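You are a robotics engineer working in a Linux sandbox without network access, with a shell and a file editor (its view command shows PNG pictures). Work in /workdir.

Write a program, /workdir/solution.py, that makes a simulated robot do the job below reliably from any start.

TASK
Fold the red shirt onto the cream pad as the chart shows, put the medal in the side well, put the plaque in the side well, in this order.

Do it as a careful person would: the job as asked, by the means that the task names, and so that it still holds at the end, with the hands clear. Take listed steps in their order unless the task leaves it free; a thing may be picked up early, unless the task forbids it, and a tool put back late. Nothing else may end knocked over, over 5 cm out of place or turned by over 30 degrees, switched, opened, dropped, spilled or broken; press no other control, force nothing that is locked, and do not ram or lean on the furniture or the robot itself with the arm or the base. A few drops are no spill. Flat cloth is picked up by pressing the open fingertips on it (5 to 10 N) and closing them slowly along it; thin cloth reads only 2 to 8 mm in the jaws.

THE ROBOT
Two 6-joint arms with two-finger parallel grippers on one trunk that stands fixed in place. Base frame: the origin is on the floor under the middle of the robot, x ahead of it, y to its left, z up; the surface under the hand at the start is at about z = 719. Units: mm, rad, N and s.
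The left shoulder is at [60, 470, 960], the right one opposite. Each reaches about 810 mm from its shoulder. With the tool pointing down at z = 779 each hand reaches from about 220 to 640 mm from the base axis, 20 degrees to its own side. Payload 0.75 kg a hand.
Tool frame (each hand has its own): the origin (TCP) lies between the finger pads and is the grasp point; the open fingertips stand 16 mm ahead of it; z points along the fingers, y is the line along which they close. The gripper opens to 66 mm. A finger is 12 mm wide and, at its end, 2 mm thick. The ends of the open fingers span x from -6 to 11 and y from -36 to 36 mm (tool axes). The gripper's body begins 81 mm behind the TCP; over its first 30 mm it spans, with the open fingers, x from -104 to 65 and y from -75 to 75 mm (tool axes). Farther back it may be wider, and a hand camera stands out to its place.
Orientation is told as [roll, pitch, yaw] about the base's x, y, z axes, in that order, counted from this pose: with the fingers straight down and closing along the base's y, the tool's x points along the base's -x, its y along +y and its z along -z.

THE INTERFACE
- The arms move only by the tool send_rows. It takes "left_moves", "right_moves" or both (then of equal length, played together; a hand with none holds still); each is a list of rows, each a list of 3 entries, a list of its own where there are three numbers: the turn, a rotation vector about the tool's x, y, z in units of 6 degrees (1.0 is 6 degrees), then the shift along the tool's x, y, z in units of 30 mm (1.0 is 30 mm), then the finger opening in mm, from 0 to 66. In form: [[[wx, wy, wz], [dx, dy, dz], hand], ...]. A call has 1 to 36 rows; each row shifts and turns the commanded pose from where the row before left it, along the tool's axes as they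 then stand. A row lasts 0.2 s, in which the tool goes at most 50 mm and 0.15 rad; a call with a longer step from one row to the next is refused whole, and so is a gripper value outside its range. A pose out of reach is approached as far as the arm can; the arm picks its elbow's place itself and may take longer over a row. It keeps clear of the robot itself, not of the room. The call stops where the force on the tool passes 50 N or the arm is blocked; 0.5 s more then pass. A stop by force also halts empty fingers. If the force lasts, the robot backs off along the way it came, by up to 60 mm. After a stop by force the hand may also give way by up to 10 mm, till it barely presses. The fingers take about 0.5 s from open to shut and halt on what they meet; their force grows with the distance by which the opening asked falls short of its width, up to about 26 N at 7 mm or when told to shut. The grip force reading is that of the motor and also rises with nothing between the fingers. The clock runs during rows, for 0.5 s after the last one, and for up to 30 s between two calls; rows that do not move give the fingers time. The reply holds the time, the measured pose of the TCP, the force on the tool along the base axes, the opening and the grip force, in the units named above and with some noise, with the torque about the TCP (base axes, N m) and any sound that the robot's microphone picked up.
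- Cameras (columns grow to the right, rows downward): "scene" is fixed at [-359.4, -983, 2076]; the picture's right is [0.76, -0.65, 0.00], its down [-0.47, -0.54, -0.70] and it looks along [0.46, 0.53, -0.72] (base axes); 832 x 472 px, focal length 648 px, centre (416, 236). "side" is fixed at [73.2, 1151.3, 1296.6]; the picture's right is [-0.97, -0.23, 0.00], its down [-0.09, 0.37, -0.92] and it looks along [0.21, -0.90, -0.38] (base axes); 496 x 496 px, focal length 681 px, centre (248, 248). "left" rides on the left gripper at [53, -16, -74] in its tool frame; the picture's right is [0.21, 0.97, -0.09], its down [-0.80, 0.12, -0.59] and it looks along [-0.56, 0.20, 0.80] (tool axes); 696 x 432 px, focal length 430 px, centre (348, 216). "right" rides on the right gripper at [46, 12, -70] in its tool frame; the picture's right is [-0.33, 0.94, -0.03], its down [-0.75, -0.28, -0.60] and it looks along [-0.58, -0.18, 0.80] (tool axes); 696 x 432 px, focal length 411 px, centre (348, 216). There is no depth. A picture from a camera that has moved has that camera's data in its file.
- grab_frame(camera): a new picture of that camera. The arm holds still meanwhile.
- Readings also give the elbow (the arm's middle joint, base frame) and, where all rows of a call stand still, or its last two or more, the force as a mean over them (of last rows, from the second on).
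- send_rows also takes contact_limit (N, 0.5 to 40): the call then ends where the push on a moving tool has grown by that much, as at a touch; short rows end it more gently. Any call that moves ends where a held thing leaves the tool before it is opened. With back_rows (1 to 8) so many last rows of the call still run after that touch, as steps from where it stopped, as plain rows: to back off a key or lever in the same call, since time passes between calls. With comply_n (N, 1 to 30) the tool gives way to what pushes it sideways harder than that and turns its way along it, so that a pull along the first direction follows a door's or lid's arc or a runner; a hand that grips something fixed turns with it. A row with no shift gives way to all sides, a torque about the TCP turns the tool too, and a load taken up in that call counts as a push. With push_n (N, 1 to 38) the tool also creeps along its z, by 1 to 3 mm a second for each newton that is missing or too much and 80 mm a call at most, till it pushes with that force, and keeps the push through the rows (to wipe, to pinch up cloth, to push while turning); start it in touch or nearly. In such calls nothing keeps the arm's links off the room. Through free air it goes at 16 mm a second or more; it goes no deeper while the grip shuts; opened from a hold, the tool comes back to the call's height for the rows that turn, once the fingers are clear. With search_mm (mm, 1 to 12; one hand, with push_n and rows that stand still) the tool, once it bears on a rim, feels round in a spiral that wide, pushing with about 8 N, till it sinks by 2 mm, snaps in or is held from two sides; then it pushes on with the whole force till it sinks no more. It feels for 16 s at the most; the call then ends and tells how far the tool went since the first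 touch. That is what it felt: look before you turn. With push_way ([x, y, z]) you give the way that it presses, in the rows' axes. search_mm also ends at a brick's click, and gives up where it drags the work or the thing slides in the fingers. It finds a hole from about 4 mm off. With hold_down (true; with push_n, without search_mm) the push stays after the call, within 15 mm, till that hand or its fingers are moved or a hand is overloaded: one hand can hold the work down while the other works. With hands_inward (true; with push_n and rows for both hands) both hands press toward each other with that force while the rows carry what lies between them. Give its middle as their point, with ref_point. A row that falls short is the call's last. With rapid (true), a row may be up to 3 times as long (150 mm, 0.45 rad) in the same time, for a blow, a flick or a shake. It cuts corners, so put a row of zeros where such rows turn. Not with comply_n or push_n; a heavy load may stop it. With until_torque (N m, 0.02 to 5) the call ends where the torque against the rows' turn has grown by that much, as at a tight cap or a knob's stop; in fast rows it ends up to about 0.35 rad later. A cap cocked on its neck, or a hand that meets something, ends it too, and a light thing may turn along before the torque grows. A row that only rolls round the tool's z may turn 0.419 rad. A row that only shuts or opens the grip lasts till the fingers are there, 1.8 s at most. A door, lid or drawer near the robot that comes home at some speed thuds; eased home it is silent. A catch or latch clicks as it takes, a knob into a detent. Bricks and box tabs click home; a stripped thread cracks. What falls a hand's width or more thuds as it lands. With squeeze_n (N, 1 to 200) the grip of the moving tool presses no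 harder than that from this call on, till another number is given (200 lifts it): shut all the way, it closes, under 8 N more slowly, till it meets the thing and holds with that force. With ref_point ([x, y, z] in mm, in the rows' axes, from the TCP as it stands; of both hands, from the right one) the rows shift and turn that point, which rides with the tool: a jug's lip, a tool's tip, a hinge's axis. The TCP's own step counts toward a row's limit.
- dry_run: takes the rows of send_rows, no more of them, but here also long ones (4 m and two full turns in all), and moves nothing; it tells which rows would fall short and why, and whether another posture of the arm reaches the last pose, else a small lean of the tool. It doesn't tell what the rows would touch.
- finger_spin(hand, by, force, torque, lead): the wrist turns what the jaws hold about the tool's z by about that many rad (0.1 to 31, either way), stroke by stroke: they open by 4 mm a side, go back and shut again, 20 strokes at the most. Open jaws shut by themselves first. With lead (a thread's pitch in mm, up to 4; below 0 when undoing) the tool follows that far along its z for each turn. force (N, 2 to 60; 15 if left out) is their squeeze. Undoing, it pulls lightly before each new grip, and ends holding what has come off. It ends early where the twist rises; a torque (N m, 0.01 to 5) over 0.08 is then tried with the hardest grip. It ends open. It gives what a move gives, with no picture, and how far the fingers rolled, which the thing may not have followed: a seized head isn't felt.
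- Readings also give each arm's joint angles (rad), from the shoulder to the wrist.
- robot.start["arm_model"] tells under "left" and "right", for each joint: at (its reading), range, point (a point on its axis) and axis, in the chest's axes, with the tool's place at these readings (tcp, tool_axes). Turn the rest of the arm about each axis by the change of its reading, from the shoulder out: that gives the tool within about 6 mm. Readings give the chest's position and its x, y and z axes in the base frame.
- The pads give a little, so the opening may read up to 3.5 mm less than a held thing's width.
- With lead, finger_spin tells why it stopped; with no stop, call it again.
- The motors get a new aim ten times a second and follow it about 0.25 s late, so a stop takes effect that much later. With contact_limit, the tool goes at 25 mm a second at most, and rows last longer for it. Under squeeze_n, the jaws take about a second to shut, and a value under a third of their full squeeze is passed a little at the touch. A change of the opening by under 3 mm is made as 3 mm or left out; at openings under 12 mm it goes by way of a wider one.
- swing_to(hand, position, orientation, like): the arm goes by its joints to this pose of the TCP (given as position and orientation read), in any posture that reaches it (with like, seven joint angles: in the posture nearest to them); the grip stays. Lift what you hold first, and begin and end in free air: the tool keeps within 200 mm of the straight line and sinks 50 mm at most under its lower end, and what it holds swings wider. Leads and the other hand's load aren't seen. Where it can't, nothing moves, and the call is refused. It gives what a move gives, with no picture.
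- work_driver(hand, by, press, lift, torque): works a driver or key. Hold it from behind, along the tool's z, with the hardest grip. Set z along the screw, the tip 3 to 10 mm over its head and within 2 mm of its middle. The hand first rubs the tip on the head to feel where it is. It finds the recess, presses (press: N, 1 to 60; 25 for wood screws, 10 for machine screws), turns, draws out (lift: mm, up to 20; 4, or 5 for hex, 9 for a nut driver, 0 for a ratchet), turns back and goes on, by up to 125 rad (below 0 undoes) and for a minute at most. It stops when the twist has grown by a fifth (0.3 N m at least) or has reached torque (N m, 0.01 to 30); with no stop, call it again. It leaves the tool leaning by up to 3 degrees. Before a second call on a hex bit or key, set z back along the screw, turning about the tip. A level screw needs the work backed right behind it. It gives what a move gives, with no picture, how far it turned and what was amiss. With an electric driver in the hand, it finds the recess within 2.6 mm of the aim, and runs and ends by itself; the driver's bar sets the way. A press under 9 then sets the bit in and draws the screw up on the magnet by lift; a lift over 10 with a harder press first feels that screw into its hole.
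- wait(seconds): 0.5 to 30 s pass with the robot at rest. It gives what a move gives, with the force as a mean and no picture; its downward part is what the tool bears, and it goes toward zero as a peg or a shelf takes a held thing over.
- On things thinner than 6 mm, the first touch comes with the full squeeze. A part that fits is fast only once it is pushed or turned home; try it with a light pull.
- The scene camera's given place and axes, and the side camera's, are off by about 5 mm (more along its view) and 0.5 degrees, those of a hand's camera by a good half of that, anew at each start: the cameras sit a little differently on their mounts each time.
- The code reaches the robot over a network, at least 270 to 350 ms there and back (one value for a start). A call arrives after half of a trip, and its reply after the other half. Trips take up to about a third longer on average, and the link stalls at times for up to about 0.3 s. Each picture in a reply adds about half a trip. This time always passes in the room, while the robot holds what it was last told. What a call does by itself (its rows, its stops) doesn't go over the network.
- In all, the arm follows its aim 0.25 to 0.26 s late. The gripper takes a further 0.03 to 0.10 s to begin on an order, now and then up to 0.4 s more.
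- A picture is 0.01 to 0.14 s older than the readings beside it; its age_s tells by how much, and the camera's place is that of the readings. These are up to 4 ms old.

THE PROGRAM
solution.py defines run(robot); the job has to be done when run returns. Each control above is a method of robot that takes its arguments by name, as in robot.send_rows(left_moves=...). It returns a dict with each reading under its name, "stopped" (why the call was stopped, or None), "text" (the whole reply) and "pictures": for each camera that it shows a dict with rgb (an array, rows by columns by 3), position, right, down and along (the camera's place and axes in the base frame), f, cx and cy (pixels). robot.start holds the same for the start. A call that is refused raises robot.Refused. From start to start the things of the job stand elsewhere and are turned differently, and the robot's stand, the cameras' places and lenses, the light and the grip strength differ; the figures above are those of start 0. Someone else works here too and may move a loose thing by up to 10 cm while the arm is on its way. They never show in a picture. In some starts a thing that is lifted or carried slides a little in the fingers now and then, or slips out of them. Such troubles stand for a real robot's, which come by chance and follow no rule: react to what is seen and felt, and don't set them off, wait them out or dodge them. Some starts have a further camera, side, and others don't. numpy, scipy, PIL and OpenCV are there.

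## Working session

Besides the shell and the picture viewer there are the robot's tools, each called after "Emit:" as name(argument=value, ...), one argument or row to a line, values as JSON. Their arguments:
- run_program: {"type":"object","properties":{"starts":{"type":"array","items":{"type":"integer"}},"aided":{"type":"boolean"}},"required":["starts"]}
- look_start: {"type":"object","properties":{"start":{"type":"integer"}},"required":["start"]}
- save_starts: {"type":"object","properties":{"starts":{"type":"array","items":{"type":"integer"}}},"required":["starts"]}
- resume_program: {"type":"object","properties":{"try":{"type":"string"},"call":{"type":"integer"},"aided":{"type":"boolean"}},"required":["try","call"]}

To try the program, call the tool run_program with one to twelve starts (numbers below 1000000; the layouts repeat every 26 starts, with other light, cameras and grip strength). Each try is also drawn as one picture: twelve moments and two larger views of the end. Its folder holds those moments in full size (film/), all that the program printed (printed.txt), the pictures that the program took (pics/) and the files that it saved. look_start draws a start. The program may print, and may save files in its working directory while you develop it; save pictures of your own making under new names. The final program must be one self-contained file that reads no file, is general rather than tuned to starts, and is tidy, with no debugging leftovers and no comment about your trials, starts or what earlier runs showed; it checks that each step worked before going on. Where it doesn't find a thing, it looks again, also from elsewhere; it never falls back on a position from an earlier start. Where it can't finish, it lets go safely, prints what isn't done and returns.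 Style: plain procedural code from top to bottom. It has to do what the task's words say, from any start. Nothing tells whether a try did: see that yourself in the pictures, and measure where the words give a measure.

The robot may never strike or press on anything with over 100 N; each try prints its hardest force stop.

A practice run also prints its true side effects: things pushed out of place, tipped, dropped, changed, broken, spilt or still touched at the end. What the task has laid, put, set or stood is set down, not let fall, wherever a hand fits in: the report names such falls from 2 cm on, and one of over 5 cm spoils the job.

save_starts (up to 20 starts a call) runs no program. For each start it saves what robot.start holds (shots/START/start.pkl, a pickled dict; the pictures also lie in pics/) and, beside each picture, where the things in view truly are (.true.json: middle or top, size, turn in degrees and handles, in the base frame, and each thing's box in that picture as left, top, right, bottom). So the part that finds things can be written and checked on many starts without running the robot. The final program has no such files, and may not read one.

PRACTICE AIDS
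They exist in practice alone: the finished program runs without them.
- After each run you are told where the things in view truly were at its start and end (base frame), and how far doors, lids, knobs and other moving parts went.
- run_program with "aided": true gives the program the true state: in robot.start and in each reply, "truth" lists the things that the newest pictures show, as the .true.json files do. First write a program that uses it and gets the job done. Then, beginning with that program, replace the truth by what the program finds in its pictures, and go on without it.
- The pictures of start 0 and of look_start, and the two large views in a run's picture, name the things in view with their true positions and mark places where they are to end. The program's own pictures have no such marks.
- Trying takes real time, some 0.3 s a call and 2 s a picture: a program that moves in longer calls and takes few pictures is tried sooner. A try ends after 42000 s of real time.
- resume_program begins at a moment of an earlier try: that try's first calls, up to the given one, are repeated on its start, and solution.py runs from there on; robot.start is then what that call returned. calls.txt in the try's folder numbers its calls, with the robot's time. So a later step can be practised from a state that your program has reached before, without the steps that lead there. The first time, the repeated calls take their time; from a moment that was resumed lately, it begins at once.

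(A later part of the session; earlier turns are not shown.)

View /workdir/tmp/m.png

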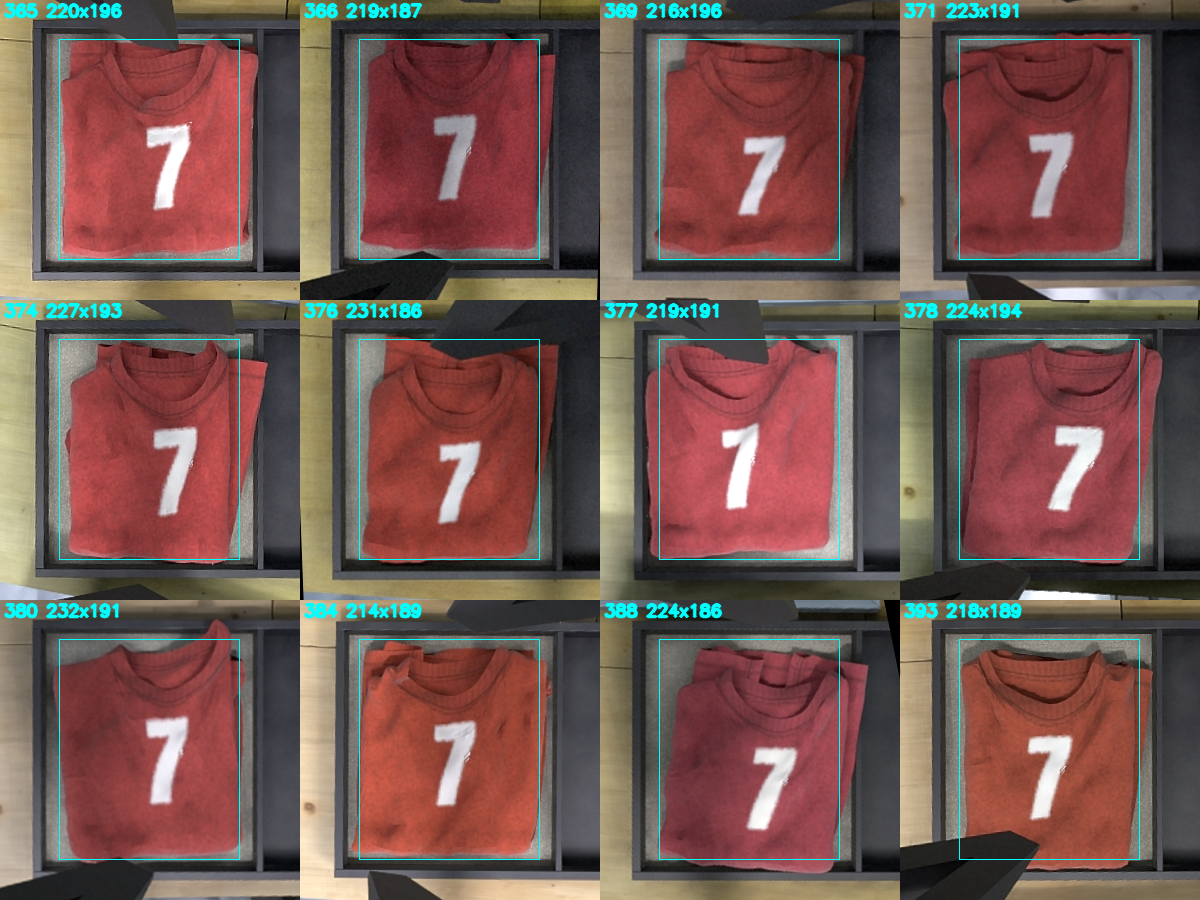

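```bash
cd /workdir && cat src/f_cloth.py src/z_run.py
```

```text
# ---------------------------------------------------------------- handling cloth

def edge_grip(hand, cloth, inside, yaw, bite=26.0, clearance=12.0, slack=0.8, lean=0.15):
    """Open grip through a place on the cloth, with one finger on it and the other beyond the nearer edge."""
    yaw = yaw_of(level(hand, inside, yaw, 0, slack, lean))
    steps = np.arange(50)
    distance, outward = min((np.argmin(covered(cloth, inside + turned(np.c_[steps, 0 * steps], way)) & (steps < 49)), way)
                            for way in (yaw - QUARTER, yaw + QUARTER))
    return level(hand, inside + turned([distance + (clearance - bite) / 2, 0], outward), yaw, bite + clearance, 0.2, lean)


def cloth_shift(hand, cloth, xy):
    """How far the cloth round a place lies off its map, as seen from close by; None if it looks different."""
    around = grid(xy - 70, xy + 71, 2)
    seen = evidence([photograph(hand)], is_cloth, around, 5.0)
    expected = 2 * covered(cloth, grid(xy - 100, xy + 101, 2)).astype(np.float32) - 1
    shifts = grid((-30, -30), (31, 31), 2)
    likeness = cv2.matchTemplate(expected, seen, cv2.TM_CCORR) / max(abs(seen).sum(), 1)
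    likeness -= 0.002 * np.linalg.norm(shifts, axis=-1)
    say('shift', hand, -shifts.reshape(-1, 2)[likeness.argmax()], 'likeness %.2f seen %.2f' % (likeness.max(), abs(seen).mean()))  #DEV
    return -shifts.reshape(-1, 2)[likeness.argmax()] if likeness.max() > 0.55 else None


def pinch(grips, cloth, thickness=0.6, confirm=True):
    """Pinch the cloth with these hands; anew, farther in, where a hand holds less than the thickness of all the layers."""
    hands, middle = list(grips), TOP[cloth].mean(0)
    swing({hand: hover(hand, grip, 115) for hand, grip in grips.items()})
    for hand, (point, R, opening) in grips.items():
        shift = cloth_shift(hand, cloth, point[:2]) if confirm else (0, 0)
        if shift is None:
            raise Moved('the shirt has moved')
        grips[hand] = point + [*shift, 0], R, opening
    presses = (6.5, 8.0, 8.5, 9.0)
    for press in presses:
        pressed = touch_down(grips, press)
        follow({hand: [pose, pose, raised(pose, 0, 0.0)] for hand, pose in pressed.items()})
        grips = {hand: raised(grip, 0, min(grip[2] + 12, 66.0)) for hand, grip in grips.items() if width(hand) < thickness}
        if not grips or press == presses[-1]:
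            break
        move(*[{hand: raised(grip, height) for hand, grip in grips.items()} for height in (6, 6, 10, 45)])
        grips = {hand: (point + [*7 * unit(middle - point[:2]), 0], R, opening) for hand, (point, R, opening) in grips.items()}
    if min(width(hand) for hand in hands) < 0.6:
        raise Trouble('the shirt could not be pinched')


def check_hold(hands):
    if min(width(hand) for hand in hands) < 0.4:
        raise Trouble('the shirt slipped out of the fingers')


def let_go(hands, opening=34.0):
    move(*[{hand: raised(aim(hand), height, opening) for hand in hands} for height in (0, 0, 12, 90)])


# ---------------------------------------------------------------- spreading and folding

SPAN = 445.0        # between the grips on the two sleeve tips
STRIP_WIDTH = 156.0   # at the hem; the soft folds spread to the chart's width as the shirt is handled
FOLD_LENGTH = 392.0   # from hem to shoulder; beyond it the fold tapers to the collar
OTHER_SLEEVE = (60, -155)   # roughly where the second sleeve comes to lie, from where the first one was taken


def sleeve_of_heap(cloth):
    """Frame at the tip of the sleeve that sticks out of the heap to the left, its y pointing away from the heap."""
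    points = TOP[cloth]
    middle = points.mean(0)
    leftward = points[abs(wrap(heading((points - middle).T) - 1.92)) < 1.05]
    tip = outmost(points, heading(leftward[np.linalg.norm(leftward - middle, axis=1).argmax()] - middle))
    return np.r_[tip, heading(tip - middle) - QUARTER], middle


def take_sleeves():
    """Draw the heap out by the sleeve that sticks out to the left, and take the other sleeve."""
    cloth = see_cloth(out_of(WORLD['table'], [170, 470]))
    heap, middle = sleeve_of_heap(cloth)
    say('heap', middle, heap * [1, 1, 57.3], into(heap, truth_corners()).round().tolist())  #DEV

    def stretch(shift):
        return max(reach('left', heap[:2] + shift), reach('right', out_of(heap, [65, -10]) + shift))

    shift = min(turned([[0, y] for y in range(-300, 301, 10)], WORLD['table'][2]), key=stretch)
    if stretch(0) > max(610, stretch(shift) + 25):
        shove('left' if middle[1] + shift[1] / 2 > -20 else 'right', middle, middle + shift, heap[2], 0.2 - heap[2], 14.0)
        cloth = see_cloth(middle + shift)
        heap, middle = sleeve_of_heap(cloth)
        say('heap', middle, heap * [1, 1, 57.3], into(heap, truth_corners()).round().tolist())  #DEV
    cuff = np.r_[heap[:2], heap[2] + 0.53]
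    near = into(cuff, TOP[cloth])
    inside = out_of(cuff, [-14, near[np.linalg.norm(near, axis=1) < 35, 1].max() - 8])
    swing({'right': rest('right')})
    pinch({'left': edge_grip('left', cloth, inside, cuff[2] - QUARTER, 22.0, 10.0, 0.2, 0.0)}, cloth)
    yaw = yaw_of(aim('left'))
    move(*[{'left': at('left', out_of(heap, [0, y]), height, yaw, 0.0, 0.15)} for y, height in ((25, 170), (95, 260), (135, 290))])
    check_hold(['left'])
    tip = out_of(heap, OTHER_SLEEVE)
    for distance in (330, 240):
        swing({'right': viewpoint('right', tip, distance)})
        cloth = cloth_map([photograph('right')], 4.0)[0]
        points = TOP[cloth & (np.linalg.norm(TOP - tip, axis=-1) < 80)]
        if len(points) < 100:
            raise Trouble('the second sleeve is not seen')
        tip = outmost(points, heap[2] - 0.7)
        say('B', into(heap, tip), into(heap, truth_corners()).round().tolist())  #DEV
    pinch({'right': edge_grip('right', cloth, tip + turned([-16, 16], heap[2]), heap[2] + QUARTER)}, cloth, confirm=False)


def lay_by_sleeves():
    """Shake the shirt out and lay it down, hem first, with its left side in reach of both hands."""
    hem_y = min(190, box_edge(600) - 50)
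    hem = np.array([60 + np.sqrt(650 ** 2 - (470 - hem_y) ** 2), hem_y])
    end = np.array([max(278, table_edge(100) + 30), min(hem_y - 58, 110)])
    end[1] = min(end[1], np.sqrt(635 ** 2 - (end[0] - 60) ** 2) - 470)
    while np.linalg.norm(hem - end) < 325 and heading(hem - end) < 0.45:
        end[1] -= 5
    frame = np.r_[end, max(heading(hem - end) + 0.25, 0.45)]
    short = max(0, 329 - np.linalg.norm(hem - end))
    say('lay1', hem, frame, short)  #DEV

    def both(x, height):
        return {hand: at(hand, out_of(frame, [x, y]), height, frame[2] - SIDE[hand] * QUARTER, 0.0, 0.3)
                for hand, y in zip(HANDS, (0, -SPAN))}

    move({'left': at('left', out_of(frame, [150, 50]), 330, frame[2] / 2 - QUARTER, 0.0, 0.3),
          'right': at('right', out_of(frame, [50, -270]), 280, frame[2] / 2 + QUARTER, 0.0, 0.3)}, both(150, 400))
    check_hold(HANDS)
    move(both(300 - short, 370), both(270 - short, 290), both(50 - short / 4, 40), both(0, 15))
    check_hold(HANDS)
    let_go(HANDS)
    return frame


def see_spread(laid):
    cloth = see_cloth(out_of(laid, [120, -200]), laid[2] + QUARTER, distance=520)
    along = into(laid, TOP[cloth])[:, 0]
    if (along < 70).sum() < 100 or (along > 150).sum() < 2000:
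        raise Trouble('the shirt does not lie spread')
    return cloth


def left_side(cloth, laid):
    """The spread shirt's left sleeve tip, the place beside its collar where the fold begins, and its left hem corner."""
    points = TOP[cloth]
    sleeve = outmost(points, laid[2] + 1.8)
    pivot = outmost(points[abs(np.linalg.norm(points - sleeve, axis=1) - 188) < 3], laid[2] + np.pi)
    return sleeve, pivot, outmost(points, laid[2] + 0.8)


def wipe_collar(cloth, laid):
    """Hold the back down and wipe the collar off it. Returns the frame of the left sleeve's tip."""
    points = TOP[cloth]
    left, right = (outmost(points, laid[2] + turn) for turn in (2.0, -2.0))
    angle = heading(left - right) - QUARTER
    laid = np.r_[(left + right) / 2 + turned([0, 227], angle), angle]
    say('spread', laid, np.linalg.norm(left - right), into(laid, truth_corners()).round().tolist())  #DEV
    local = into(laid, points)
    hold = at('left', out_of(laid, [local[abs(local[:, 1] + 135) < 10, 0].max() - 25, -135]), 0, 0.6, 0.0, 0.52)
    behind = next(x for x in range(135, -200, -3) if reach('right', out_of(laid, [x, -145])) < 697)
    strokes = [[level('right', out_of(laid, [x, y]), angle + 0.37, 66.0, 0.4, 0.45) for x in np.linspace(start, -125, 5)]
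               for start, y in ((behind, -145), (70, -190))]
    swing({'left': raised(hold, 100), 'right': raised(strokes[0][0], 100)})
    move(touch_down({'left': hold}, 14.0))
    for stroke in strokes:
        height = touch_down({'right': stroke[0]}, 4.0)['right'][0][2] - WORLD['z']
        move(*[{'right': raised(pose, height)} for pose in stroke], {'right': raised(stroke[-1], 60)}, step=22)
    move({hand: raised(aim(hand), 90) for hand in HANDS})
    return laid


def open_collar(laid):
    """The collar comes down flapped over the back: wipe till it lies open."""
    cloth = see_spread(laid)
    for _ in range(3):
        laid = wipe_collar(cloth, laid)
        cloth = see_spread(laid)
        if into(laid, left_side(cloth, laid)[1])[0] < -30:
            return laid
    raise Trouble('the collar does not lie open')


def fold_over(line, flaps):
    """Lay the held hem corner and sleeve tip in over a fold line, whose frame has its x pointing out of the shirt."""
    starts = {hand: (into(line, aim(hand)[0])[1], yaw_of(aim(hand))) for hand in HANDS}

    def side(left, right, opening=0.0):
        return {hand: at(hand, out_of(line, [-share * flap, starts[hand][0]]), height, starts[hand][1], opening, 0.3)
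                for hand, flap, (share, height) in zip(HANDS, flaps, (left, right))}

    move(side((-0.5, 35), (-0.65, 55)), side((-0.2, 38), (-0.26, 72)))
    check_hold(HANDS)
    move(side((0.15, 34), (0.13, 68)), side((0.45, 26), (0.48, 55)), side((0.64, 16), (0.74, 30)), side((0.67, 11), (0.79, 18)),
         side((0.67, 11), (0.79, 18), 20.0), side((0.7, 18), (0.87, 18), 20.0), side((0.75, 35), (1.03, 21), 20.0),
         side((0.75, 90), (1.03, 90), 20.0))


def fold_near_side(laid):
    """Draw the shirt a little to the left by its left hem corner and sleeve, and fold that side in."""
    cloth = see_spread(laid)
    sleeve, pivot, corner = left_side(cloth, laid)
    say('sleeve', into(laid, [sleeve, pivot, corner]).round().tolist(), into(laid, truth_corners()).round().tolist())  #DEV
    line = np.r_[pivot, heading(corner + turned([0, -82], laid[2]) - pivot) + QUARTER]
    flaps = into(line, [corner, sleeve])[:, 0]
    pinch({'left': edge_grip('left', cloth, corner + turned([-18, -14], laid[2]), laid[2]),
           'right': edge_grip('right', cloth, sleeve + turned([6, -18], laid[2]), laid[2] - 0.3)}, cloth)
    pull = np.clip(reach('left', corner) - 565, 25, 90)
    say('pull', pull, flaps)  #DEV
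    move({hand: at(hand, aim(hand)[0][:2] + turned([pull - 15, 0], line[2]), 50, yaw_of(aim(hand)), 0.0, 0.3) for hand in HANDS},
         step=20)
    fold_over(np.r_[out_of(line, [pull, 0]), line[2]], flaps)
    return np.r_[out_of(line, [pull, 0]), line[2] - QUARTER]


def plan_strip():
    """Frame for the near fold, at its hem end: on the table, clear of the other things, and in reach."""
    table, options = WORLD['table'], []
    for x, y, turn in itertools.product(np.arange(0, 150, 8), np.arange(450, 760, 12), np.arange(-0.4, 0.31, 0.05)):
        frame = np.r_[out_of(table, [x, y]), table[2] + turn]
        hem, shoulder_fold, far_hem, far_sleeve, collar = out_of(frame, [[0, 0], [0, -400], [220, 0], [320, -325], [90, -425]])
        faults = [20 - into(table, hem)[0], 15 - into(table, shoulder_fold)[0], 270 - hem[0], 290 - shoulder_fold[0],
                  hem[1] + 55 - box_edge(hem[0]), far_hem[1] + 55 - box_edge(far_hem[0]), 135 - into(table, collar)[1],
                  (reach('left', far_hem) - 610) / 2, (reach('right', far_sleeve) - 610) / 2]
        options.append((np.sum(np.maximum(faults, 0) ** 2) + (30 * frame[2]) ** 2 + ((hem[1] - 130) / 20) ** 2, frame))
    return min(options, key=lambda option: option[0])[1]


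def lay_across(fold):
    """Lift the shirt by both ends of its fold and lay it down across the table, so that its other side comes in reach."""
    cloth = see_cloth(out_of(fold, [200, -100]), fold[2], distance=520)
    points = TOP[cloth]
    top, corner = outmost(points, fold[2] + 2.22), outmost(points, fold[2] + 0.8)
    say('P,C', into(fold, [top, corner]).round().tolist(), into(fold, truth_corners()).round().tolist())  #DEV
    if (into(fold, points)[:, 1] > 50).sum() > 150:
        raise Trouble('the first side is not folded in')
    overhang = -into(WORLD['table'], top)[0] / np.cos(fold[2] - WORLD['table'][2])
    top = top + turned([np.clip(max(overhang, np.linalg.norm(corner - top) - FOLD_LENGTH), 0, 45), 0], fold[2])
    pinch({'left': edge_grip('left', cloth, corner + turned([-22, -28], fold[2]), fold[2] - QUARTER, 46.0, 8.0),
           'right': edge_grip('right', cloth, top + turned([14, -14], fold[2]), fold[2])}, cloth, 2.8)
    frame = plan_strip()
    say('strip', frame, into(WORLD['table'], frame))  #DEV
    turn = frame[2] + QUARTER - fold[2]
    yaws = {hand: fold[2] + wrap(yaw_of(aim(hand)) - fold[2]) for hand in HANDS}
    span = np.linalg.norm(aim('left')[0] - aim('right')[0])
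    say('span', np.linalg.norm(aim('left')[0] - aim('right')[0]))  #DEV

    def side(x, height, opening=0.0, wipe=0.0):
        places = out_of(frame, [[x + 8, wipe - 27], [x, -27 - span]])
        return {hand: at(hand, xy, height, yaws[hand] + turn, opening, 0.3) for hand, xy in zip(HANDS, places)}

    move({hand: at(hand, aim(hand)[0][:2] + turned([0, -50], fold[2]), 120, yaws[hand], 0.0, 0.3) for hand in HANDS}, side(220, 345))
    check_hold(HANDS)
    move(side(360, 340), side(320, 300), side(65, 55), side(16, 14))
    check_hold(HANDS)
    move(side(16, 14, 30.0), side(16, 14, 30.0), side(16, 11, 30.0, 15), side(16, 11, 30.0, 55), side(16, 100, 30.0, 55))
    return frame


def fold_far_side(frame):
    """Fold the far side in by its hem corner and its sleeve, which leaves a strip."""
    cloth = see_cloth(out_of(frame, [150, -220]), frame[2] + QUARTER, distance=500)
    points = TOP[cloth]
    angle = max(frame[2] + np.arange(-0.5, 0.5, 0.01), key=lambda turn: turned(points - points.mean(0), -turn)[:, 0].min())
    near = np.median(profile(turned(points, -angle))[0])
    corner = outmost(points[into(frame, points)[:, 1] > -150], angle + 0.8)
    frame = np.r_[turned([near, turned(corner, -angle)[1]], angle), angle]
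    sleeve = outmost(points[into(frame, points)[:, 1] < -200], angle - 0.15)
    say('far', frame, 'D,B', into(frame, [corner, sleeve]).round().tolist(), into(frame, truth_corners()).round().tolist())  #DEV
    line = np.r_[out_of(frame, [STRIP_WIDTH, 0]), angle + 0.018]
    flaps = into(line, [corner, sleeve])[:, 0] - [0, 15]
    if flaps[0] < 10 or flaps[1] < 70:
        raise Trouble('the second side does not lie spread')
    pinch({'left': edge_grip('left', cloth, corner + turned([-14, -18], angle), angle - QUARTER),
           'right': edge_grip('right', cloth, sleeve + turned([-20, 5], angle), angle + 0.9)}, cloth)
    fold_over(line, flaps)
    return np.r_[out_of(frame, [STRIP_WIDTH / 2, -210]), angle + QUARTER]


# ---------------------------------------------------------------- the job

def attempt(step, *arguments):
    """Do a step, and look anew if the shirt is moved while the hands are on their way."""
    for _ in range(3):
        try:
            return step(*arguments)
        except Moved:
            print('The shirt has moved: looking again.')
    return step(*arguments)


def fold_shirt():
    park_blocks()
    attempt(take_sleeves)
    frame = lay_by_sleeves()
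    for step in (open_collar, fold_near_side, lay_across, fold_far_side, turn_strip, fold_in_half, bring_to_box):
        frame = attempt(step, frame)
    attempt(tow_onto_pad, frame)
    smooth_on_pad()


def withdraw():
    """Lower and let go of whatever is held, and take the hands clear."""
    holding = [hand for hand in HANDS if aim(hand)[2] == 0 and width(hand) > 0.4]
    if holding:
        move({hand: raised(aim(hand), min(WORLD['z'] + RIM + 10 - aim(hand)[0][2], 0)) for hand in holding})
        let_go(holding, 66.0)
    move({hand: raised(aim(hand), max(WORLD['z'] + 110 - aim(hand)[0][2], 0), 66.0) for hand in HANDS})
    swing({hand: rest(hand) for hand in HANDS})


def run(robot):
    to_do = ['folding the shirt onto the pad', 'putting the medal in the well', 'putting the plaque in the well']
    begin(robot)
    try:
        survey()
        fold_shirt()
        to_do.pop(0)
        put_in_well('medal', 50)
        to_do.pop(0)
        put_in_well('plaque', -45)
    except Trouble as trouble:
        print(f'Stopped because {trouble}. Not done: {", ".join(to_do)}.')
        say(traceback.format_exc())  #DEV
    try:
        withdraw()
    except Trouble as trouble:
        print(f'The hands may not be clear: {trouble}.')
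```

```bash
cd /workdir && cat src/g_pack.py; cat dev/s.py; cat dev/q.py
```

```text
# ---------------------------------------------------------------- folding in half and laying on the pad

CHART_SIZE = np.array([220.0, 180.0])   # length and width of the folded shirt
TOW_SHEAR = 14.0   # towing drags the lower half this far to the right, so the collar is laid there beforehand


def see_strip(frame):
    """Map, frame and size of the shirt with both sides folded in."""
    cloth = see_cloth(frame[:2], frame[2], 10.0)
    strip, size = fit_rectangle(cloth, frame[2])
    if size[0] < 330 or not 125 < size[1] < 215:
        raise Trouble('the sides are not folded in')
    return cloth, strip, size


def see_packet(frame, height=16.0):
    """Map, frame and size of the folded shirt. The number on its chest tells its length from its width."""
    shots = shoot_cloth(frame[:2], frame[2], height, 450)
    cloth = cloth_map(shots, height)[0]
    number = blobs(~grown(~cloth, 15) & (evidence(shots, is_cloth, TOP, height + 10) < 0), 80)
    if not number:
        raise Trouble('the chest is not on top')
    upright = heading(np.linalg.eigh(np.cov(TOP[number[0]].T))[1][:, 1])
    return cloth, *fit_rectangle(cloth, frame[2] + wrap(upright - frame[2], np.pi))


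def fold_range(strip):
    """From where to where along the strip the two hands can carry its shoulders."""
    along = np.arange(-450, 250, 5.0)
    left, right = (out_of(strip, np.c_[along, np.full_like(along, 78 * SIDE[hand])]) for hand in HANDS)
    stretch = np.maximum(reach('left', left), reach('right', right))
    back = along[(stretch < 700) & (left[:, 0] > 228) & (into(WORLD['table'], left)[:, 0] > -130)]
    return back.min(initial=0), along[stretch < 678].max(initial=-200)


def plan_half_fold(strip, size):
    """The nearest frame for the strip that is on the table, clear of the box, and in both hands' reach."""
    options, half = [], size[0] / 2
    ends = np.array([[half - 50, 0], [50 - half, 0]])
    for frame in itertools.product(np.arange(420, 620, 10), np.arange(-140, 60, 10), np.arange(0.5, 1.2, 0.05)):
        frame = np.array(frame)
        corners = out_of(frame, rectangle(-1, 1, -1, 1) * size / 2)
        press, left = out_of(frame, [ends[0], [25 - half, 78]])
        faults = [*(-5 - into(WORLD['table'], corners)[:, 0]), *(corners[:, 1] + 15 - box_edge(corners[:, 0])), 300 - left[0],
                  (reach('left', press) - 675) / 2, reach('left', left) - 635, (358 - np.ptp(fold_range(frame))) / 3]
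        sliding = np.sum((into(frame, out_of(strip, ends)) - ends) ** 2)
        options.append((np.sum(np.maximum(faults, 0) ** 2) + sliding / 1500, frame))
    return min(options, key=lambda option: option[0])[1]


def turn_strip(strip):
    """Press two fingertips on the strip and slide it round till its collar is near the robot."""
    cloth, strip, size = see_strip(strip)
    goal = plan_half_fold(strip, size)
    say('turn', strip, size, goal, into(strip, truth_corners()).round().tolist())  #DEV

    def both(share, heights):
        frame = strip + (goal - strip) * share
        out = size[0] / 2 - 55 + 9 * share ** 0.4
        return {hand: at(hand, out_of(frame, [out * SIDE[hand], 0]), heights[hand], frame[2] - QUARTER) for hand in HANDS}

    swing(both(0, dict.fromkeys(HANDS, 100)))
    pressed = touch_down(both(0, dict.fromkeys(HANDS, 2)), 3.0)
    move(*[both(share, {hand: pressed[hand][0][2] - WORLD['z'] for hand in HANDS}) for share in np.linspace(0, 1, 10) ** 1.3])
    move({hand: raised(aim(hand), 90) for hand in HANDS})
    return goal


def collar_offset(local):
    """How far the middle between the collar's two tips lies to the left in the strip."""
    hull = cv2.convexHull(local.astype(np.float32))[:, 0]
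    middles, spans = (hull + np.roll(hull, 1, 0)) / 2, abs(hull - np.roll(hull, 1, 0))[:, 1]
    return np.clip(middles[np.argmax(spans * (middles[:, 0] < hull[:, 0].min() + 30)), 1], -20, 20)


def fold_in_half(strip):
    """Take the strip by its shoulders, draw it near, and roll the collar over to the hem, which brings the chest on top."""
    cloth, strip, size = see_strip(strip)
    say('half', strip, size, into(strip, truth_corners()).round().tolist())  #DEV
    local = into(strip, TOP[cloth])
    across = local[abs(local[:, 0] + size[0] / 2 - 40) < 10, 1]
    sides, leans = {'left': across.max() - 7, 'right': across.min() + 11}, {'left': 0.35, 'right': 0.0}
    pinch({hand: edge_grip(hand, cloth, out_of(strip, [45 - size[0] / 2, sides[hand]]), strip[2] - QUARTER, 36.0, 12.0, 0.3, leans[hand])
           for hand in HANDS}, cloth)
    held = into(strip, [aim(hand)[0] for hand in HANDS])
    start, aside = held[:, 0].mean(), -TOW_SHEAR - 0.3 * collar_offset(local)

    def both(x, height, turn, opening=0.0):
        poses = {}
        for hand, (along, y) in zip(HANDS, held):
            place = np.array([x + (along - start) * np.cos(turn), y + 4 * SIDE[hand]])
            place += np.array([5 * SIDE[hand], aside]) * max(turn - 1, 0) / (np.pi - 1)
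            poses[hand] = at(hand, out_of(strip, place), height - (along - start) * np.sin(turn), strip[2] - QUARTER, opening,
                             0.15 + leans[hand])
        return poses

    back, end = fold_range(strip)
    stroke = -2 * start - 6
    height = np.interp(stroke - (end - back), [20, 50, 76, 104], [85, 120, 150, 185])   # lifting draws the strip in as well
    back = end - stroke + np.interp(height, [85, 120, 150, 185], [20, 50, 76, 104])
    move(both(start, 45, 0.7), both(back, height, 1.0), both(back + 100, height, 1.7))
    check_hold(HANDS)
    say('hem', end, 'back', back, 'height', height, 'held', held.round().tolist(), into(strip, truth_corners()).round().tolist())  #DEV
    move(both(end - 150, 90, 2.2), both(end - 50, 70, 2.6), both(end - 14, 42, 2.9), both(end, 22, np.pi))
    check_hold(HANDS)
    move(*[both(end + x, height, np.pi, 22.0) for x, height in ((0, 22), (10, 22), (35, 24), (35, 100))])
    return np.r_[out_of(strip, [end - 85, 0]), strip[2]]


def bring_to_box(packet):
    """Slide the folded shirt to the side of the box, with the left end of its fold leading."""
    pad = WORLD['pad']
    for _ in range(3):
        cloth, packet, size = see_packet(packet)
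        say('square', packet, size, into(packet, truth_corners()).round().tolist())  #DEV
        if packet[2] < pad[2] + 0.15:
            break
        x, y = into(pad, packet)
        goal = out_of(pad, [np.clip(x, min(0, (y + 355) * 0.7), 70), min(y, -355)])
        turn = max(pad[2] - 0.3 - packet[2], -1.5)
        shove('right', packet[:2], goal, -turn / 2, turn, 8.0)
        packet = np.r_[goal, packet[2] + 0.7 * turn]
    return packet


def tow_onto_pad(packet):
    """Take the folded shirt by the left end of its fold and draw it over the well, in a curve that leaves it square."""
    see_box()
    pad = WORLD['pad']
    cloth, packet, size = see_packet(packet)
    say('packet', packet, size, into(packet, truth_corners()).round().tolist())  #DEV
    swing({'right': rest('right')})
    inside = outmost(TOP[cloth], packet[2] + 2.36) + turned([20, -20], packet[2])
    pinch({'left': edge_grip('left', cloth, inside, packet[2] + QUARTER, 46.0, 10.0, 0.4, 0.0)}, cloth, 5.0)
    held, yaw = into(packet, aim('left')[0]) + [0, 6], wrap(yaw_of(aim('left')) - packet[2])
    way = [(into(pad, aim('left')[0]), 55, packet[2] - pad[2]), ((75, -150), 60, -0.6), ((75, 10), 60, -0.8),
           (held + [125, -7], 60, -0.65), (held + [25, 0], 50, -0.1), (held, PAD_TOP + 12, 0.0)]
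    say('held', held, 'start', way[0][0])  #DEV
    move(*[{'left': at('left', out_of(pad, xy), height, yaw + pad[2] + turn, 0.0, 0.0)} for xy, height, turn in way], step=20)
    check_hold(['left'])
    let_go(['left'])


def smooth_on_pad():
    """Pat down the ridge that the pinch has left, and check how the shirt lies."""
    pad = WORLD['pad']
    packet = see_packet(pad, PAD_TOP + 14)[1]
    if abs(into(pad, packet)).max() > 45:
        raise Trouble('the shirt is not on the pad')
    places = out_of(packet, list(itertools.product((20, -15, -45, -70), (-42, 42))))
    pats = [at('left', xy, PAD_TOP + 7, packet[2], 50.0, 0.0) for xy in places]
    swing({'left': raised(pats[0], 80)})
    move(*[{'left': raised(pose, height)} for pose in pats for height in (50, 50, 0, 0, 50)], {'left': raised(pats[-1], 90)})
    _, packet, size = see_packet(pad, PAD_TOP + 14)
    say('onpad', into(pad, packet), np.degrees(packet[2] - pad[2]), size, into(pad, truth_corners()).round().tolist())  #DEV
    offset, askew = np.linalg.norm(into(pad, packet)), np.degrees(abs(packet[2] - pad[2]))
    print(f'The shirt is {size[0]:.0f} by {size[1]:.0f} mm, {offset:.0f} mm off the middle and {askew:.0f} degrees askew.')
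    if max(*abs(size - CHART_SIZE), offset) > 25 or askew > 12:
        print('Not done: folding the shirt as neatly as the chart shows.')
# s.py runs: edge profiles of strip and final packet
exec(open('/workdir/dev/load.py').read())
rows=[]
def edges(P,xs): return np.array([[P[abs(P[:,0]-x)<7,1].max(initial=-99),P[abs(P[:,0]-x)<7,1].min(initial=99)] for x in xs])
for r in runs(sys.argv[1]):
    L=load(r); G=groups(L,'centre_on|smooth')
    if not G: continue
    row=[]
    for st in ('turn_strip','fold_in_half'):
        g=groups(L,st)[-1]; WORLD.update(g[-1]['world']); c=cloth_map(g,10)[0]; fr,size=fit_rectangle(c,1.5 if st=='turn_strip' else .8)
        e=edges(into(fr,TOP[c]),(size[0]/2-22,100,0,-100,-160)); row+=list(e[:,0]-e[:,1])
    g=G[-1]; WORLD.update(g[-1]['world']); P=into(WORLD['pad'],TOP[cloth_map(g,PAD_TOP+14)[0]])
    e=edges(P,(80,45,0,-45,-80)); f=edges(P[:,::-1],(65,0,-65))
    row+=[*e[:,0],*e[:,1],*f[:,0],*f[:,1]]; rows.append(row)
    def show(n,row): print(str(n).rjust(4),' | '.join(' '.join('%4d'%v for v in row[a:b]) for a,b in ((0,5),(5,10),(10,15),(15,20),(20,23),(23,26))))
    show(L['start'],row)
show('mean',np.mean(rows,0)); show('sd',np.std(rows,0))
print('     strip widths hem..shoulder | same before half fold | left edge far..near | right edge | far edge l..r | near edge')
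exec(open('/workdir/dev/load.py').read())
import re
rows=[]
for r in runs(sys.argv[1]):
    T=open(r+'/out.txt').read(); m=re.search(r'\nfar \[([^\]]*)\]',T)
    if not m or 'onpad' not in T: continue
    two=lambda k:[np.array(v) for v in eval(re.findall('\n'+k+r' (\[\[.*)',T)[-1].replace(']] [[',']],[['))]
    (sl,pv,co),t0=two('sleeve'); line=np.r_[pv,heading(co+[0,-82]-pv)]; (P,C),t1=two('P,C')
    L=load(r); g=groups(L,'lay_across')[-1]; WORLD.update(g[-1]['world'])
    A=tc(g); a=(A-A.mean(0))@[1,1j]; b=(t1-t1.mean(0))@[1,1j]; t=np.angle((a*b.conj()).sum()); o=A.mean(0)@[1,1j]-np.exp(1j*t)*(t1.mean(0)@[1,1j])
    Q=into(np.r_[o.real,o.imag,t],TOP[cloth_map(g,6)[0]]); e1=Q[abs(Q[:,0]-70)<6,1].max()
    tp=[s['truth']['pad'] for s in L['shots'][:15] if 'pad' in s['truth']][0]; d=L['shots'][15]['world']['pad'][:2]-np.array(tp['centre'][:2])
    fr=np.array([float(v) for v in m.group(1).split()]); g=groups(L,'fold_far')[-1]
    gs=groups(L,'fold_in_half')[-1]; WORLD.update(gs[-1]['world']); c=cloth_map(gs,10)[0]; st,size=fit_rectangle(c,.8); loc=into(st,TOP[c])
    ge=groups(L,'centre_on|smooth')[-1]; WORLD.update(ge[-1]['world']); c=cloth_map(ge,32)[0]; pk,sz=fit_rectangle(c,WORLD['pad'][2]); F=into(pk,TOP[c]); te=into(pk,tc(ge)+d)
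    rows.append([L['start'],float(re.findall(r'pull ([\d.]+)',T)[-1]),np.degrees(t),-into(line,t0[4])[1],into(line,sl)[1],-t1[4,1],e1,e1-t1[4,1],into(fr,tc(g)[4]+d)[0],collar_offset(loc),size[1],te[4,1],te[4,0]-te[:2,0].mean(),np.ptp(F[:,1]),F[:,0].max()-sz[0]/2])
R=np.array(rows); names='start pull ang N0 flap N1 edge gap1 gap2 coff w Ny N-hem W out'.split(); print(*['%5s'%n for n in names])
for row in R[R[:,1].argsort()]: print(*['%5d'%v for v in row])
print(*['%5d'%v for v in R.mean(0)]); print(*['%5d'%v for v in R.std(0)]); np.save('/workdir/tmp/q.npy',R)
print(*['%5.2f'%v for v in np.corrcoef(R.T)[9]])
```

```bash
cd /workdir && python3 dev/r.py 055 300 4; python3 dev/s.py 055; cat dev/hooks.py; cat dev/h.py; cat dev/r.py
```

```text
 312 hull 221x193 c( -6, -6) a -7 fill 0.90 | med 207x181 c( -9, -4) a -8 out(far,l,near,r) [10  5  4  6] | vs target [-9 11 11 22] | N [ 82 -16] top 39
 341 hull 217x177 c( -8, -1) a  0 fill 0.92 | med 207x169 c(-10,  0) a -2 out(far,l,near,r) [5 5 5 3] | vs target [-9 -2  7  0] | N [104  18] top 41
 342 hull 225x186 c( -3,  7) a  1 fill 0.93 | med 215x177 c( -1,  4) a  1 out(far,l,near,r) [3 7 6 2] | vs target [-2 12  7 -2] | N [77  6] top 38
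 344 hull 227x177 c( -2,  0) a  0 fill 0.89 | med 205x170 c(-10,  0) a  0 out(far,l,near,r) [18  2  2  3] | vs target [ 1 -2  6 -1] | N [98 -3] top 41
 347 hull 232x196 c(  8, -6) a -1 fill 0.87 | med 208x186 c(  1, -3) a  0 out(far,l,near,r) [18  3  3  9] | vs target [13  3 -4 17] | N [ 95 -18] top 44
 349 hull 220x185 c( -4,  0) a  0 fill 0.91 | med 209x176 c( -6,  0) a -1 out(far,l,near,r) [9 6 5 1] | vs target [-3  4  5  1] | N [ 99 -19] top 35
 355 hull 227x178 c( -5, -2) a  0 fill 0.89 | med 211x168 c(-11,  0) a -2 out(far,l,near,r) [15  5  2  3] | vs target [-2 -3  9  1] | N [104   7] top 34
 358 hull 221x212 c(-10, -1) a  0 fill 0.89 | med 206x200 c(-16,  1) a -1 out(far,l,near,r) [13  3  1  8] | vs target [-10  15  11  18] | N [102   5] top 36
 359 hull 224x179 c(  4, -3) a  0 fill 0.86 | med 202x166 c( -2,  0) a  1 out(far,l,near,r) [16  3  3 11] | vs target [ 7 -2 -1  2] | N [94  2] top 36
 360 hull 215x172 c( -5,  1) a  0 fill 0.90 | med 200x164 c( -7,  3) a -1 out(far,l,near,r) [9 2 5 4] | vs target [-7 -1  2 -5] | N [96  8] top 37
 362 hull 235x208 c(  0,-15) a -2 fill 0.85 | med 221x183 c( -2, -6) a -3 out(far,l,near,r) [ 9  6  4 20] | vs target [11  0  8 32] | N [80  5] top 39
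 367 hull 227x181 c( -6, 10) a  1 fill 0.87 | med 212x171 c(-10, 10) a  0 out(far,l,near,r) [13  6  4  3] | vs target [ -1  14  11 -13] | N [104  21] top 45
 312  150  160  169  172  170 |  156  164  169  171  174 |   71   84   85   92  100 | -111 -109 -102  -90  -82 |  100   96   96 | -107 -113 -121
 341  150  156  156  160  162 |  155  157  158  160  163 |   84   87   85   85   88 |  -87  -90  -86  -82  -77 |   99   92   88 | -116 -114 -115
 342  154  160  162  168  168 |  165  164  163  170  169 |   92  101   94   94   89 |  -83  -83  -84  -85  -87 |  106  106  105 | -119 -112 -106
 344  153  153  156  180  151 |  155  155  155  177  152 |   82   86   86   86   85 |  -88  -89  -86  -83  -80 |   88   91  107 | -114 -112 -111
 347  159  160  166  166  160 |  161  161  168  167  160 |   89   88   91   92   88 | -105 -102  -97  -92  -90 |   99  105  121 | -103 -103 -103
 349  152  158  160  164  166 |  154  160  160  166  168 |   81   94   91   88   89 |  -90  -90  -89  -86  -82 |   98   99  106 | -113 -110 -111
 355  146  148  158  162  162 |  148  150  158  161  161 |   81   85   86   85   86 |  -90  -87  -85  -81  -78 |   92   95  103 | -116 -116 -116
 358  174  174  177  184  187 |  174  174  174  185  188 |  100  104  101  101  103 | -104 -107 -102  -97  -89 |   94   88   87 | -119 -120 -120
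 359  154  152  160  162  162 |  162  155  162  161  162 |   87   84   83   85   83 |  -91  -92  -86  -77  -76 |   92  100  115 | -108 -105 -100
 360  150  152  150  154  155 |  152  154  150  156  158 |   86   85   85   87   87 |  -83  -81  -83  -77  -70 |  103   91   90 | -111 -109 -102
 362  153  157  164  172  169 |  158  160  163  171  169 |   85   85   84   85   88 |  -85 -121 -109  -99  -90 |  121  109  103 | -112 -114 -117
 367  144  152  150  156  162 |  152  157  152  156  164 |  101  102  100   96   90 |  -77  -76  -76  -73  -69 |   95   98   94 | -120 -118 -111
mean  153  157  161  166  164 |  158  159  161  167  166 |   87   90   89   90   90 |  -91  -94  -91  -85  -81 |   99   97  101 | -113 -112 -111
  sd    7    6    7    8    8 |    6    5    6    8    8 |    7    7    5    5    5 |    9   12    9    7    6 |    8    6   10 |    5    4    6
     strip widths hem..shoulder | same before half fold | left edge far..near | right edge | far edge l..r | near edge


# ======== development hooks
import pickle, time, traceback, sys
np.set_printoptions(precision=2, suppress=True, linewidth=220)
OUT = open('out.txt', 'w'); DEV = dict(n=0, t0=time.time(), shots=[], truth={})
def say(*a): print(*a, file=OUT, flush=True)
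def stage(): return '/'.join(f.name for f in traceback.extract_stack() if f.name in globals() and f.name not in ('run', 'fold_shirt', 'attempt', 'run0', 'stage', 'follow', 'photograph', 'photograph0'))
class Spy:
    def __init__(s, robot): s.r = robot; s.start = robot.start; s.Refused = robot.Refused; s.note(robot.start)
    def note(s, r):
        for t in r.get('truth', []): DEV['truth'][t['name']] = t
    def send_rows(s, **kw):
        try: r = s.r.send_rows(**kw)
        except s.Refused as e: say('REFUSED', e); raise
        DEV['n'] += 1; s.note(r); return r
    def grab_frame(s, **kw):
        r = s.r.grab_frame(**kw); DEV['n'] += 1; s.note(r); return r
def extra(r): return {k: v for k, v in r.items() if k not in ('truth', 'text', 'pictures', 't', 'stopped', 'arm_model') and not k.startswith(('left_', 'right_', 'chest')) and 'allow' not in k}
def shirt_truth():
    t = DEV['truth'].get('red shirt')
    return '' if not t else 'S ' + str(np.array(t['own_corners'] + [t['neck']]).astype(int).tolist()).replace(' ', '') + ' top %d' % t['top_z']
def truth_corners():
    t = DEV['truth'].get('red shirt')
    return np.array(t['own_corners'] + [t['neck']])[:, :2] if t else np.zeros((5, 2))
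MEDALS = [(260,-348),(426,-229),(433,-235),(348,-421),(336,-367),(268,-232),(609,-136),(244,-200),(324,-254),(394,-269),(409,-233),(304,-270),(425,-251),(380,-294),(281,-328),(306,-320),(363,-279),(444,-271),(453,-220),(324,-362),(351,-366),(275,-448),(222,-353),(405,-309),(389,-242),(331,-306)]
def LAYOUT():
    if 'layout' not in WORLD:
        t = [t for t in STATE['robot'].start.get('truth', []) if t['name'] == 'medal']
        WORLD['layout'] = int(np.linalg.norm(np.array(MEDALS) - t[0]['centre'][:2], axis=1).argmin()) if t else -1
    return WORLD['layout']
def resume(robot, run, n):
    L = pickle.load(open(f'/workdir/runs/{run}/log.pkl', 'rb')); s = [s for s in L['shots'] if s['n'] == n][0]
    STATE.update(robot=robot, readings=robot.start); WORLD.update(s['world']); DEV['n'] = n; DEV['truth'].update(s['truth'])
    for h in HANDS: ARM[h] = dict(s['arm'][h], clear=L['arm'][h]['clear'])
    if 'left_position' not in robot.start: move({h: aim(h) for h in HANDS})
follow0 = follow
def follow(paths, **kw):
    try: follow0(paths, **kw)
    finally:
        r = STATE['readings']
        say('#%d t%.0f r%d' % (DEV['n'], r['t'], time.time() - DEV['t0']), stage(), *['| %s %s e%s F%s w%.1f' % (h[0], (true_pose(h)[0] - WORLD['z'] * UP).round().astype(int), (true_pose(h)[0] - aim(h)[0]).round().astype(int), np.round(r[h + '_force']).astype(int), width(h)) for h in paths], str(extra(r) or '')[:200])
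photograph0 = photograph
def photograph(hand):
    shot = photograph0(hand)
    DEV['shots'].append(dict(shot, rgb=cv2.imencode('.png', shot['rgb'])[1], stage=stage(), n=DEV['n'], truth=dict(DEV['truth']), world=dict(WORLD), arm={h: {k: v for k, v in ARM[h].items() if k != 'clear'} for h in HANDS}))
    say('#%d shot %d' % (DEV['n'], len(DEV['shots']) - 1), hand, stage(), shirt_truth() if 'survey' not in stage() else '')
    return shot
run0 = run
def run(robot):
    try: run0(Spy(robot))
    except Exception: say(traceback.format_exc()); print('crashed')
    finally: pickle.dump(dict(shots=DEV['shots'], arm=ARM, world=WORLD, truth=DEV['truth']), open('log.pkl', 'wb'))
# h.py runs stage-regex cols size : cropped mosaics (auto scale) of the see_cloth groups whose stage matches
exec(open('/workdir/dev/load.py').read())
import re
a=sys.argv; ims=[]; S=int(a[4])
for r in runs(a[1]):
    L=load(r); G=[]; last=None
    for s in L['shots']:
        if '_cloth/look' in s['stage']:
            if last is None or last['stage']!=s['stage'] or s['n']-last['n']>4: G.append([])
            G[-1].append(s); last=s
        else: last=None
    G=[g for g in G if re.search(a[2],g[0]['stage'])]
    for g in eval('G['+(a[5] if len(a)>5 else ':')+']'):
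        t=g[-1]['truth'].get('red shirt'); WORLD.update(g[-1]['world']); P=TOP[cloth_map(g,10)[0]]
        if not len(P): continue
        c=(P.min(0)+P.max(0))/2; half=max(np.ptp(P,axis=0).max()/2+15,160); h=35 if into(WORLD['pad'],c)[1]>-150 else 8
        m=Map(g,c-half,c+half-.01,2*half/S,h).poly(out_of(WORLD['pad'],PAD))
        if t: m.dots(t['own_corners']+[t['neck']])
        ims.append(m.lab('%d #%d %s'%(L['start'],g[-1]['n'],g[0]['stage'].split('/')[0][:12])))
montage(ims,int(a[3])); print(len(ims))
# r.py runs [size cols]: end-state metrics and pictures in the pad frame
exec(open('/workdir/dev/load.py').read())
a=sys.argv; ims=[]; S=int(a[2]) if len(a)>2 else 320
for r in runs(a[1]):
    L=load(r); g=[s for s in L['shots'] if 'centre_on' in s['stage'] or 'smooth_on' in s['stage']]
    g=[s for s in g if '_cloth/look' in s['stage']]
    if not g: print(r[-12:],'none'); continue
    g=[s for s in g if g[-1]['n']-s['n']<5]; WORLD.update(g[-1]['world']); pad=WORLD['pad']; t=g[-1]['truth'].get('red shirt')
    G=grid((-150,-150),(150,150)); pl=out_of(pad,G)
    m=ndimage.binary_fill_holes(blobs(opened(evidence(g,is_cloth,pl,PAD_TOP+14)>0,3))[0]); P=G[m].astype(np.float32)
    (cx,cy),(w,h),an=cv2.minAreaRect(P); an=np.radians(an)
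    if abs(wrap(an,np.pi))>np.pi/4: w,h=h,w
    an=wrap(an,QUARTER)
    fr,size=fit_rectangle(cloth_map(g,PAD_TOP+14)[0],pad[2]); f=np.r_[into(pad,fr),fr[2]-pad[2]]; Q=into(f,P)
    out=np.r_[Q.max(0)-size/2,-Q.min(0)-size/2]
    edges=np.r_[P.max(0)-[110,90],-P.min(0)-[110,90]]
    print('%4d hull %3dx%3d c(%3d,%3d) a%3d fill %.2f | med %3dx%3d c(%3d,%3d) a%3d out(far,l,near,r) %s | vs target %s'%(L['start'],w,h,cx,cy,np.degrees(an),m.sum()/w/h,*size,*f[:2],np.degrees(f[2]),out.astype(int),edges.astype(int)),
      '| N %s top %d'%(into(fr,t['neck']).astype(int),t['top_z']-WORLD['z']-PAD_TOP) if t else '')
    GG=grid((-150,-150),(150,150),300/S)[:S,:S]; sh=g[0]
    im=from_above(sh,(sh['rgb']/ARM[sh['hand']]['cast']).astype(np.float32),out_of(pad,GG),PAD_TOP+14)
    im=(255*np.clip(im/200,0,1)**.9).astype(np.uint8); k=S/300
    cv2.rectangle(im,(int(60*k),int(40*k)),(int(240*k),int(260*k)),(0,255,255),1)
    ims.append(label(im[::-1,::-1].copy(),'%d %dx%d'%(L['start'],w,h)))
montage(ims,int(a[3]) if len(a)>3 else 6)
```

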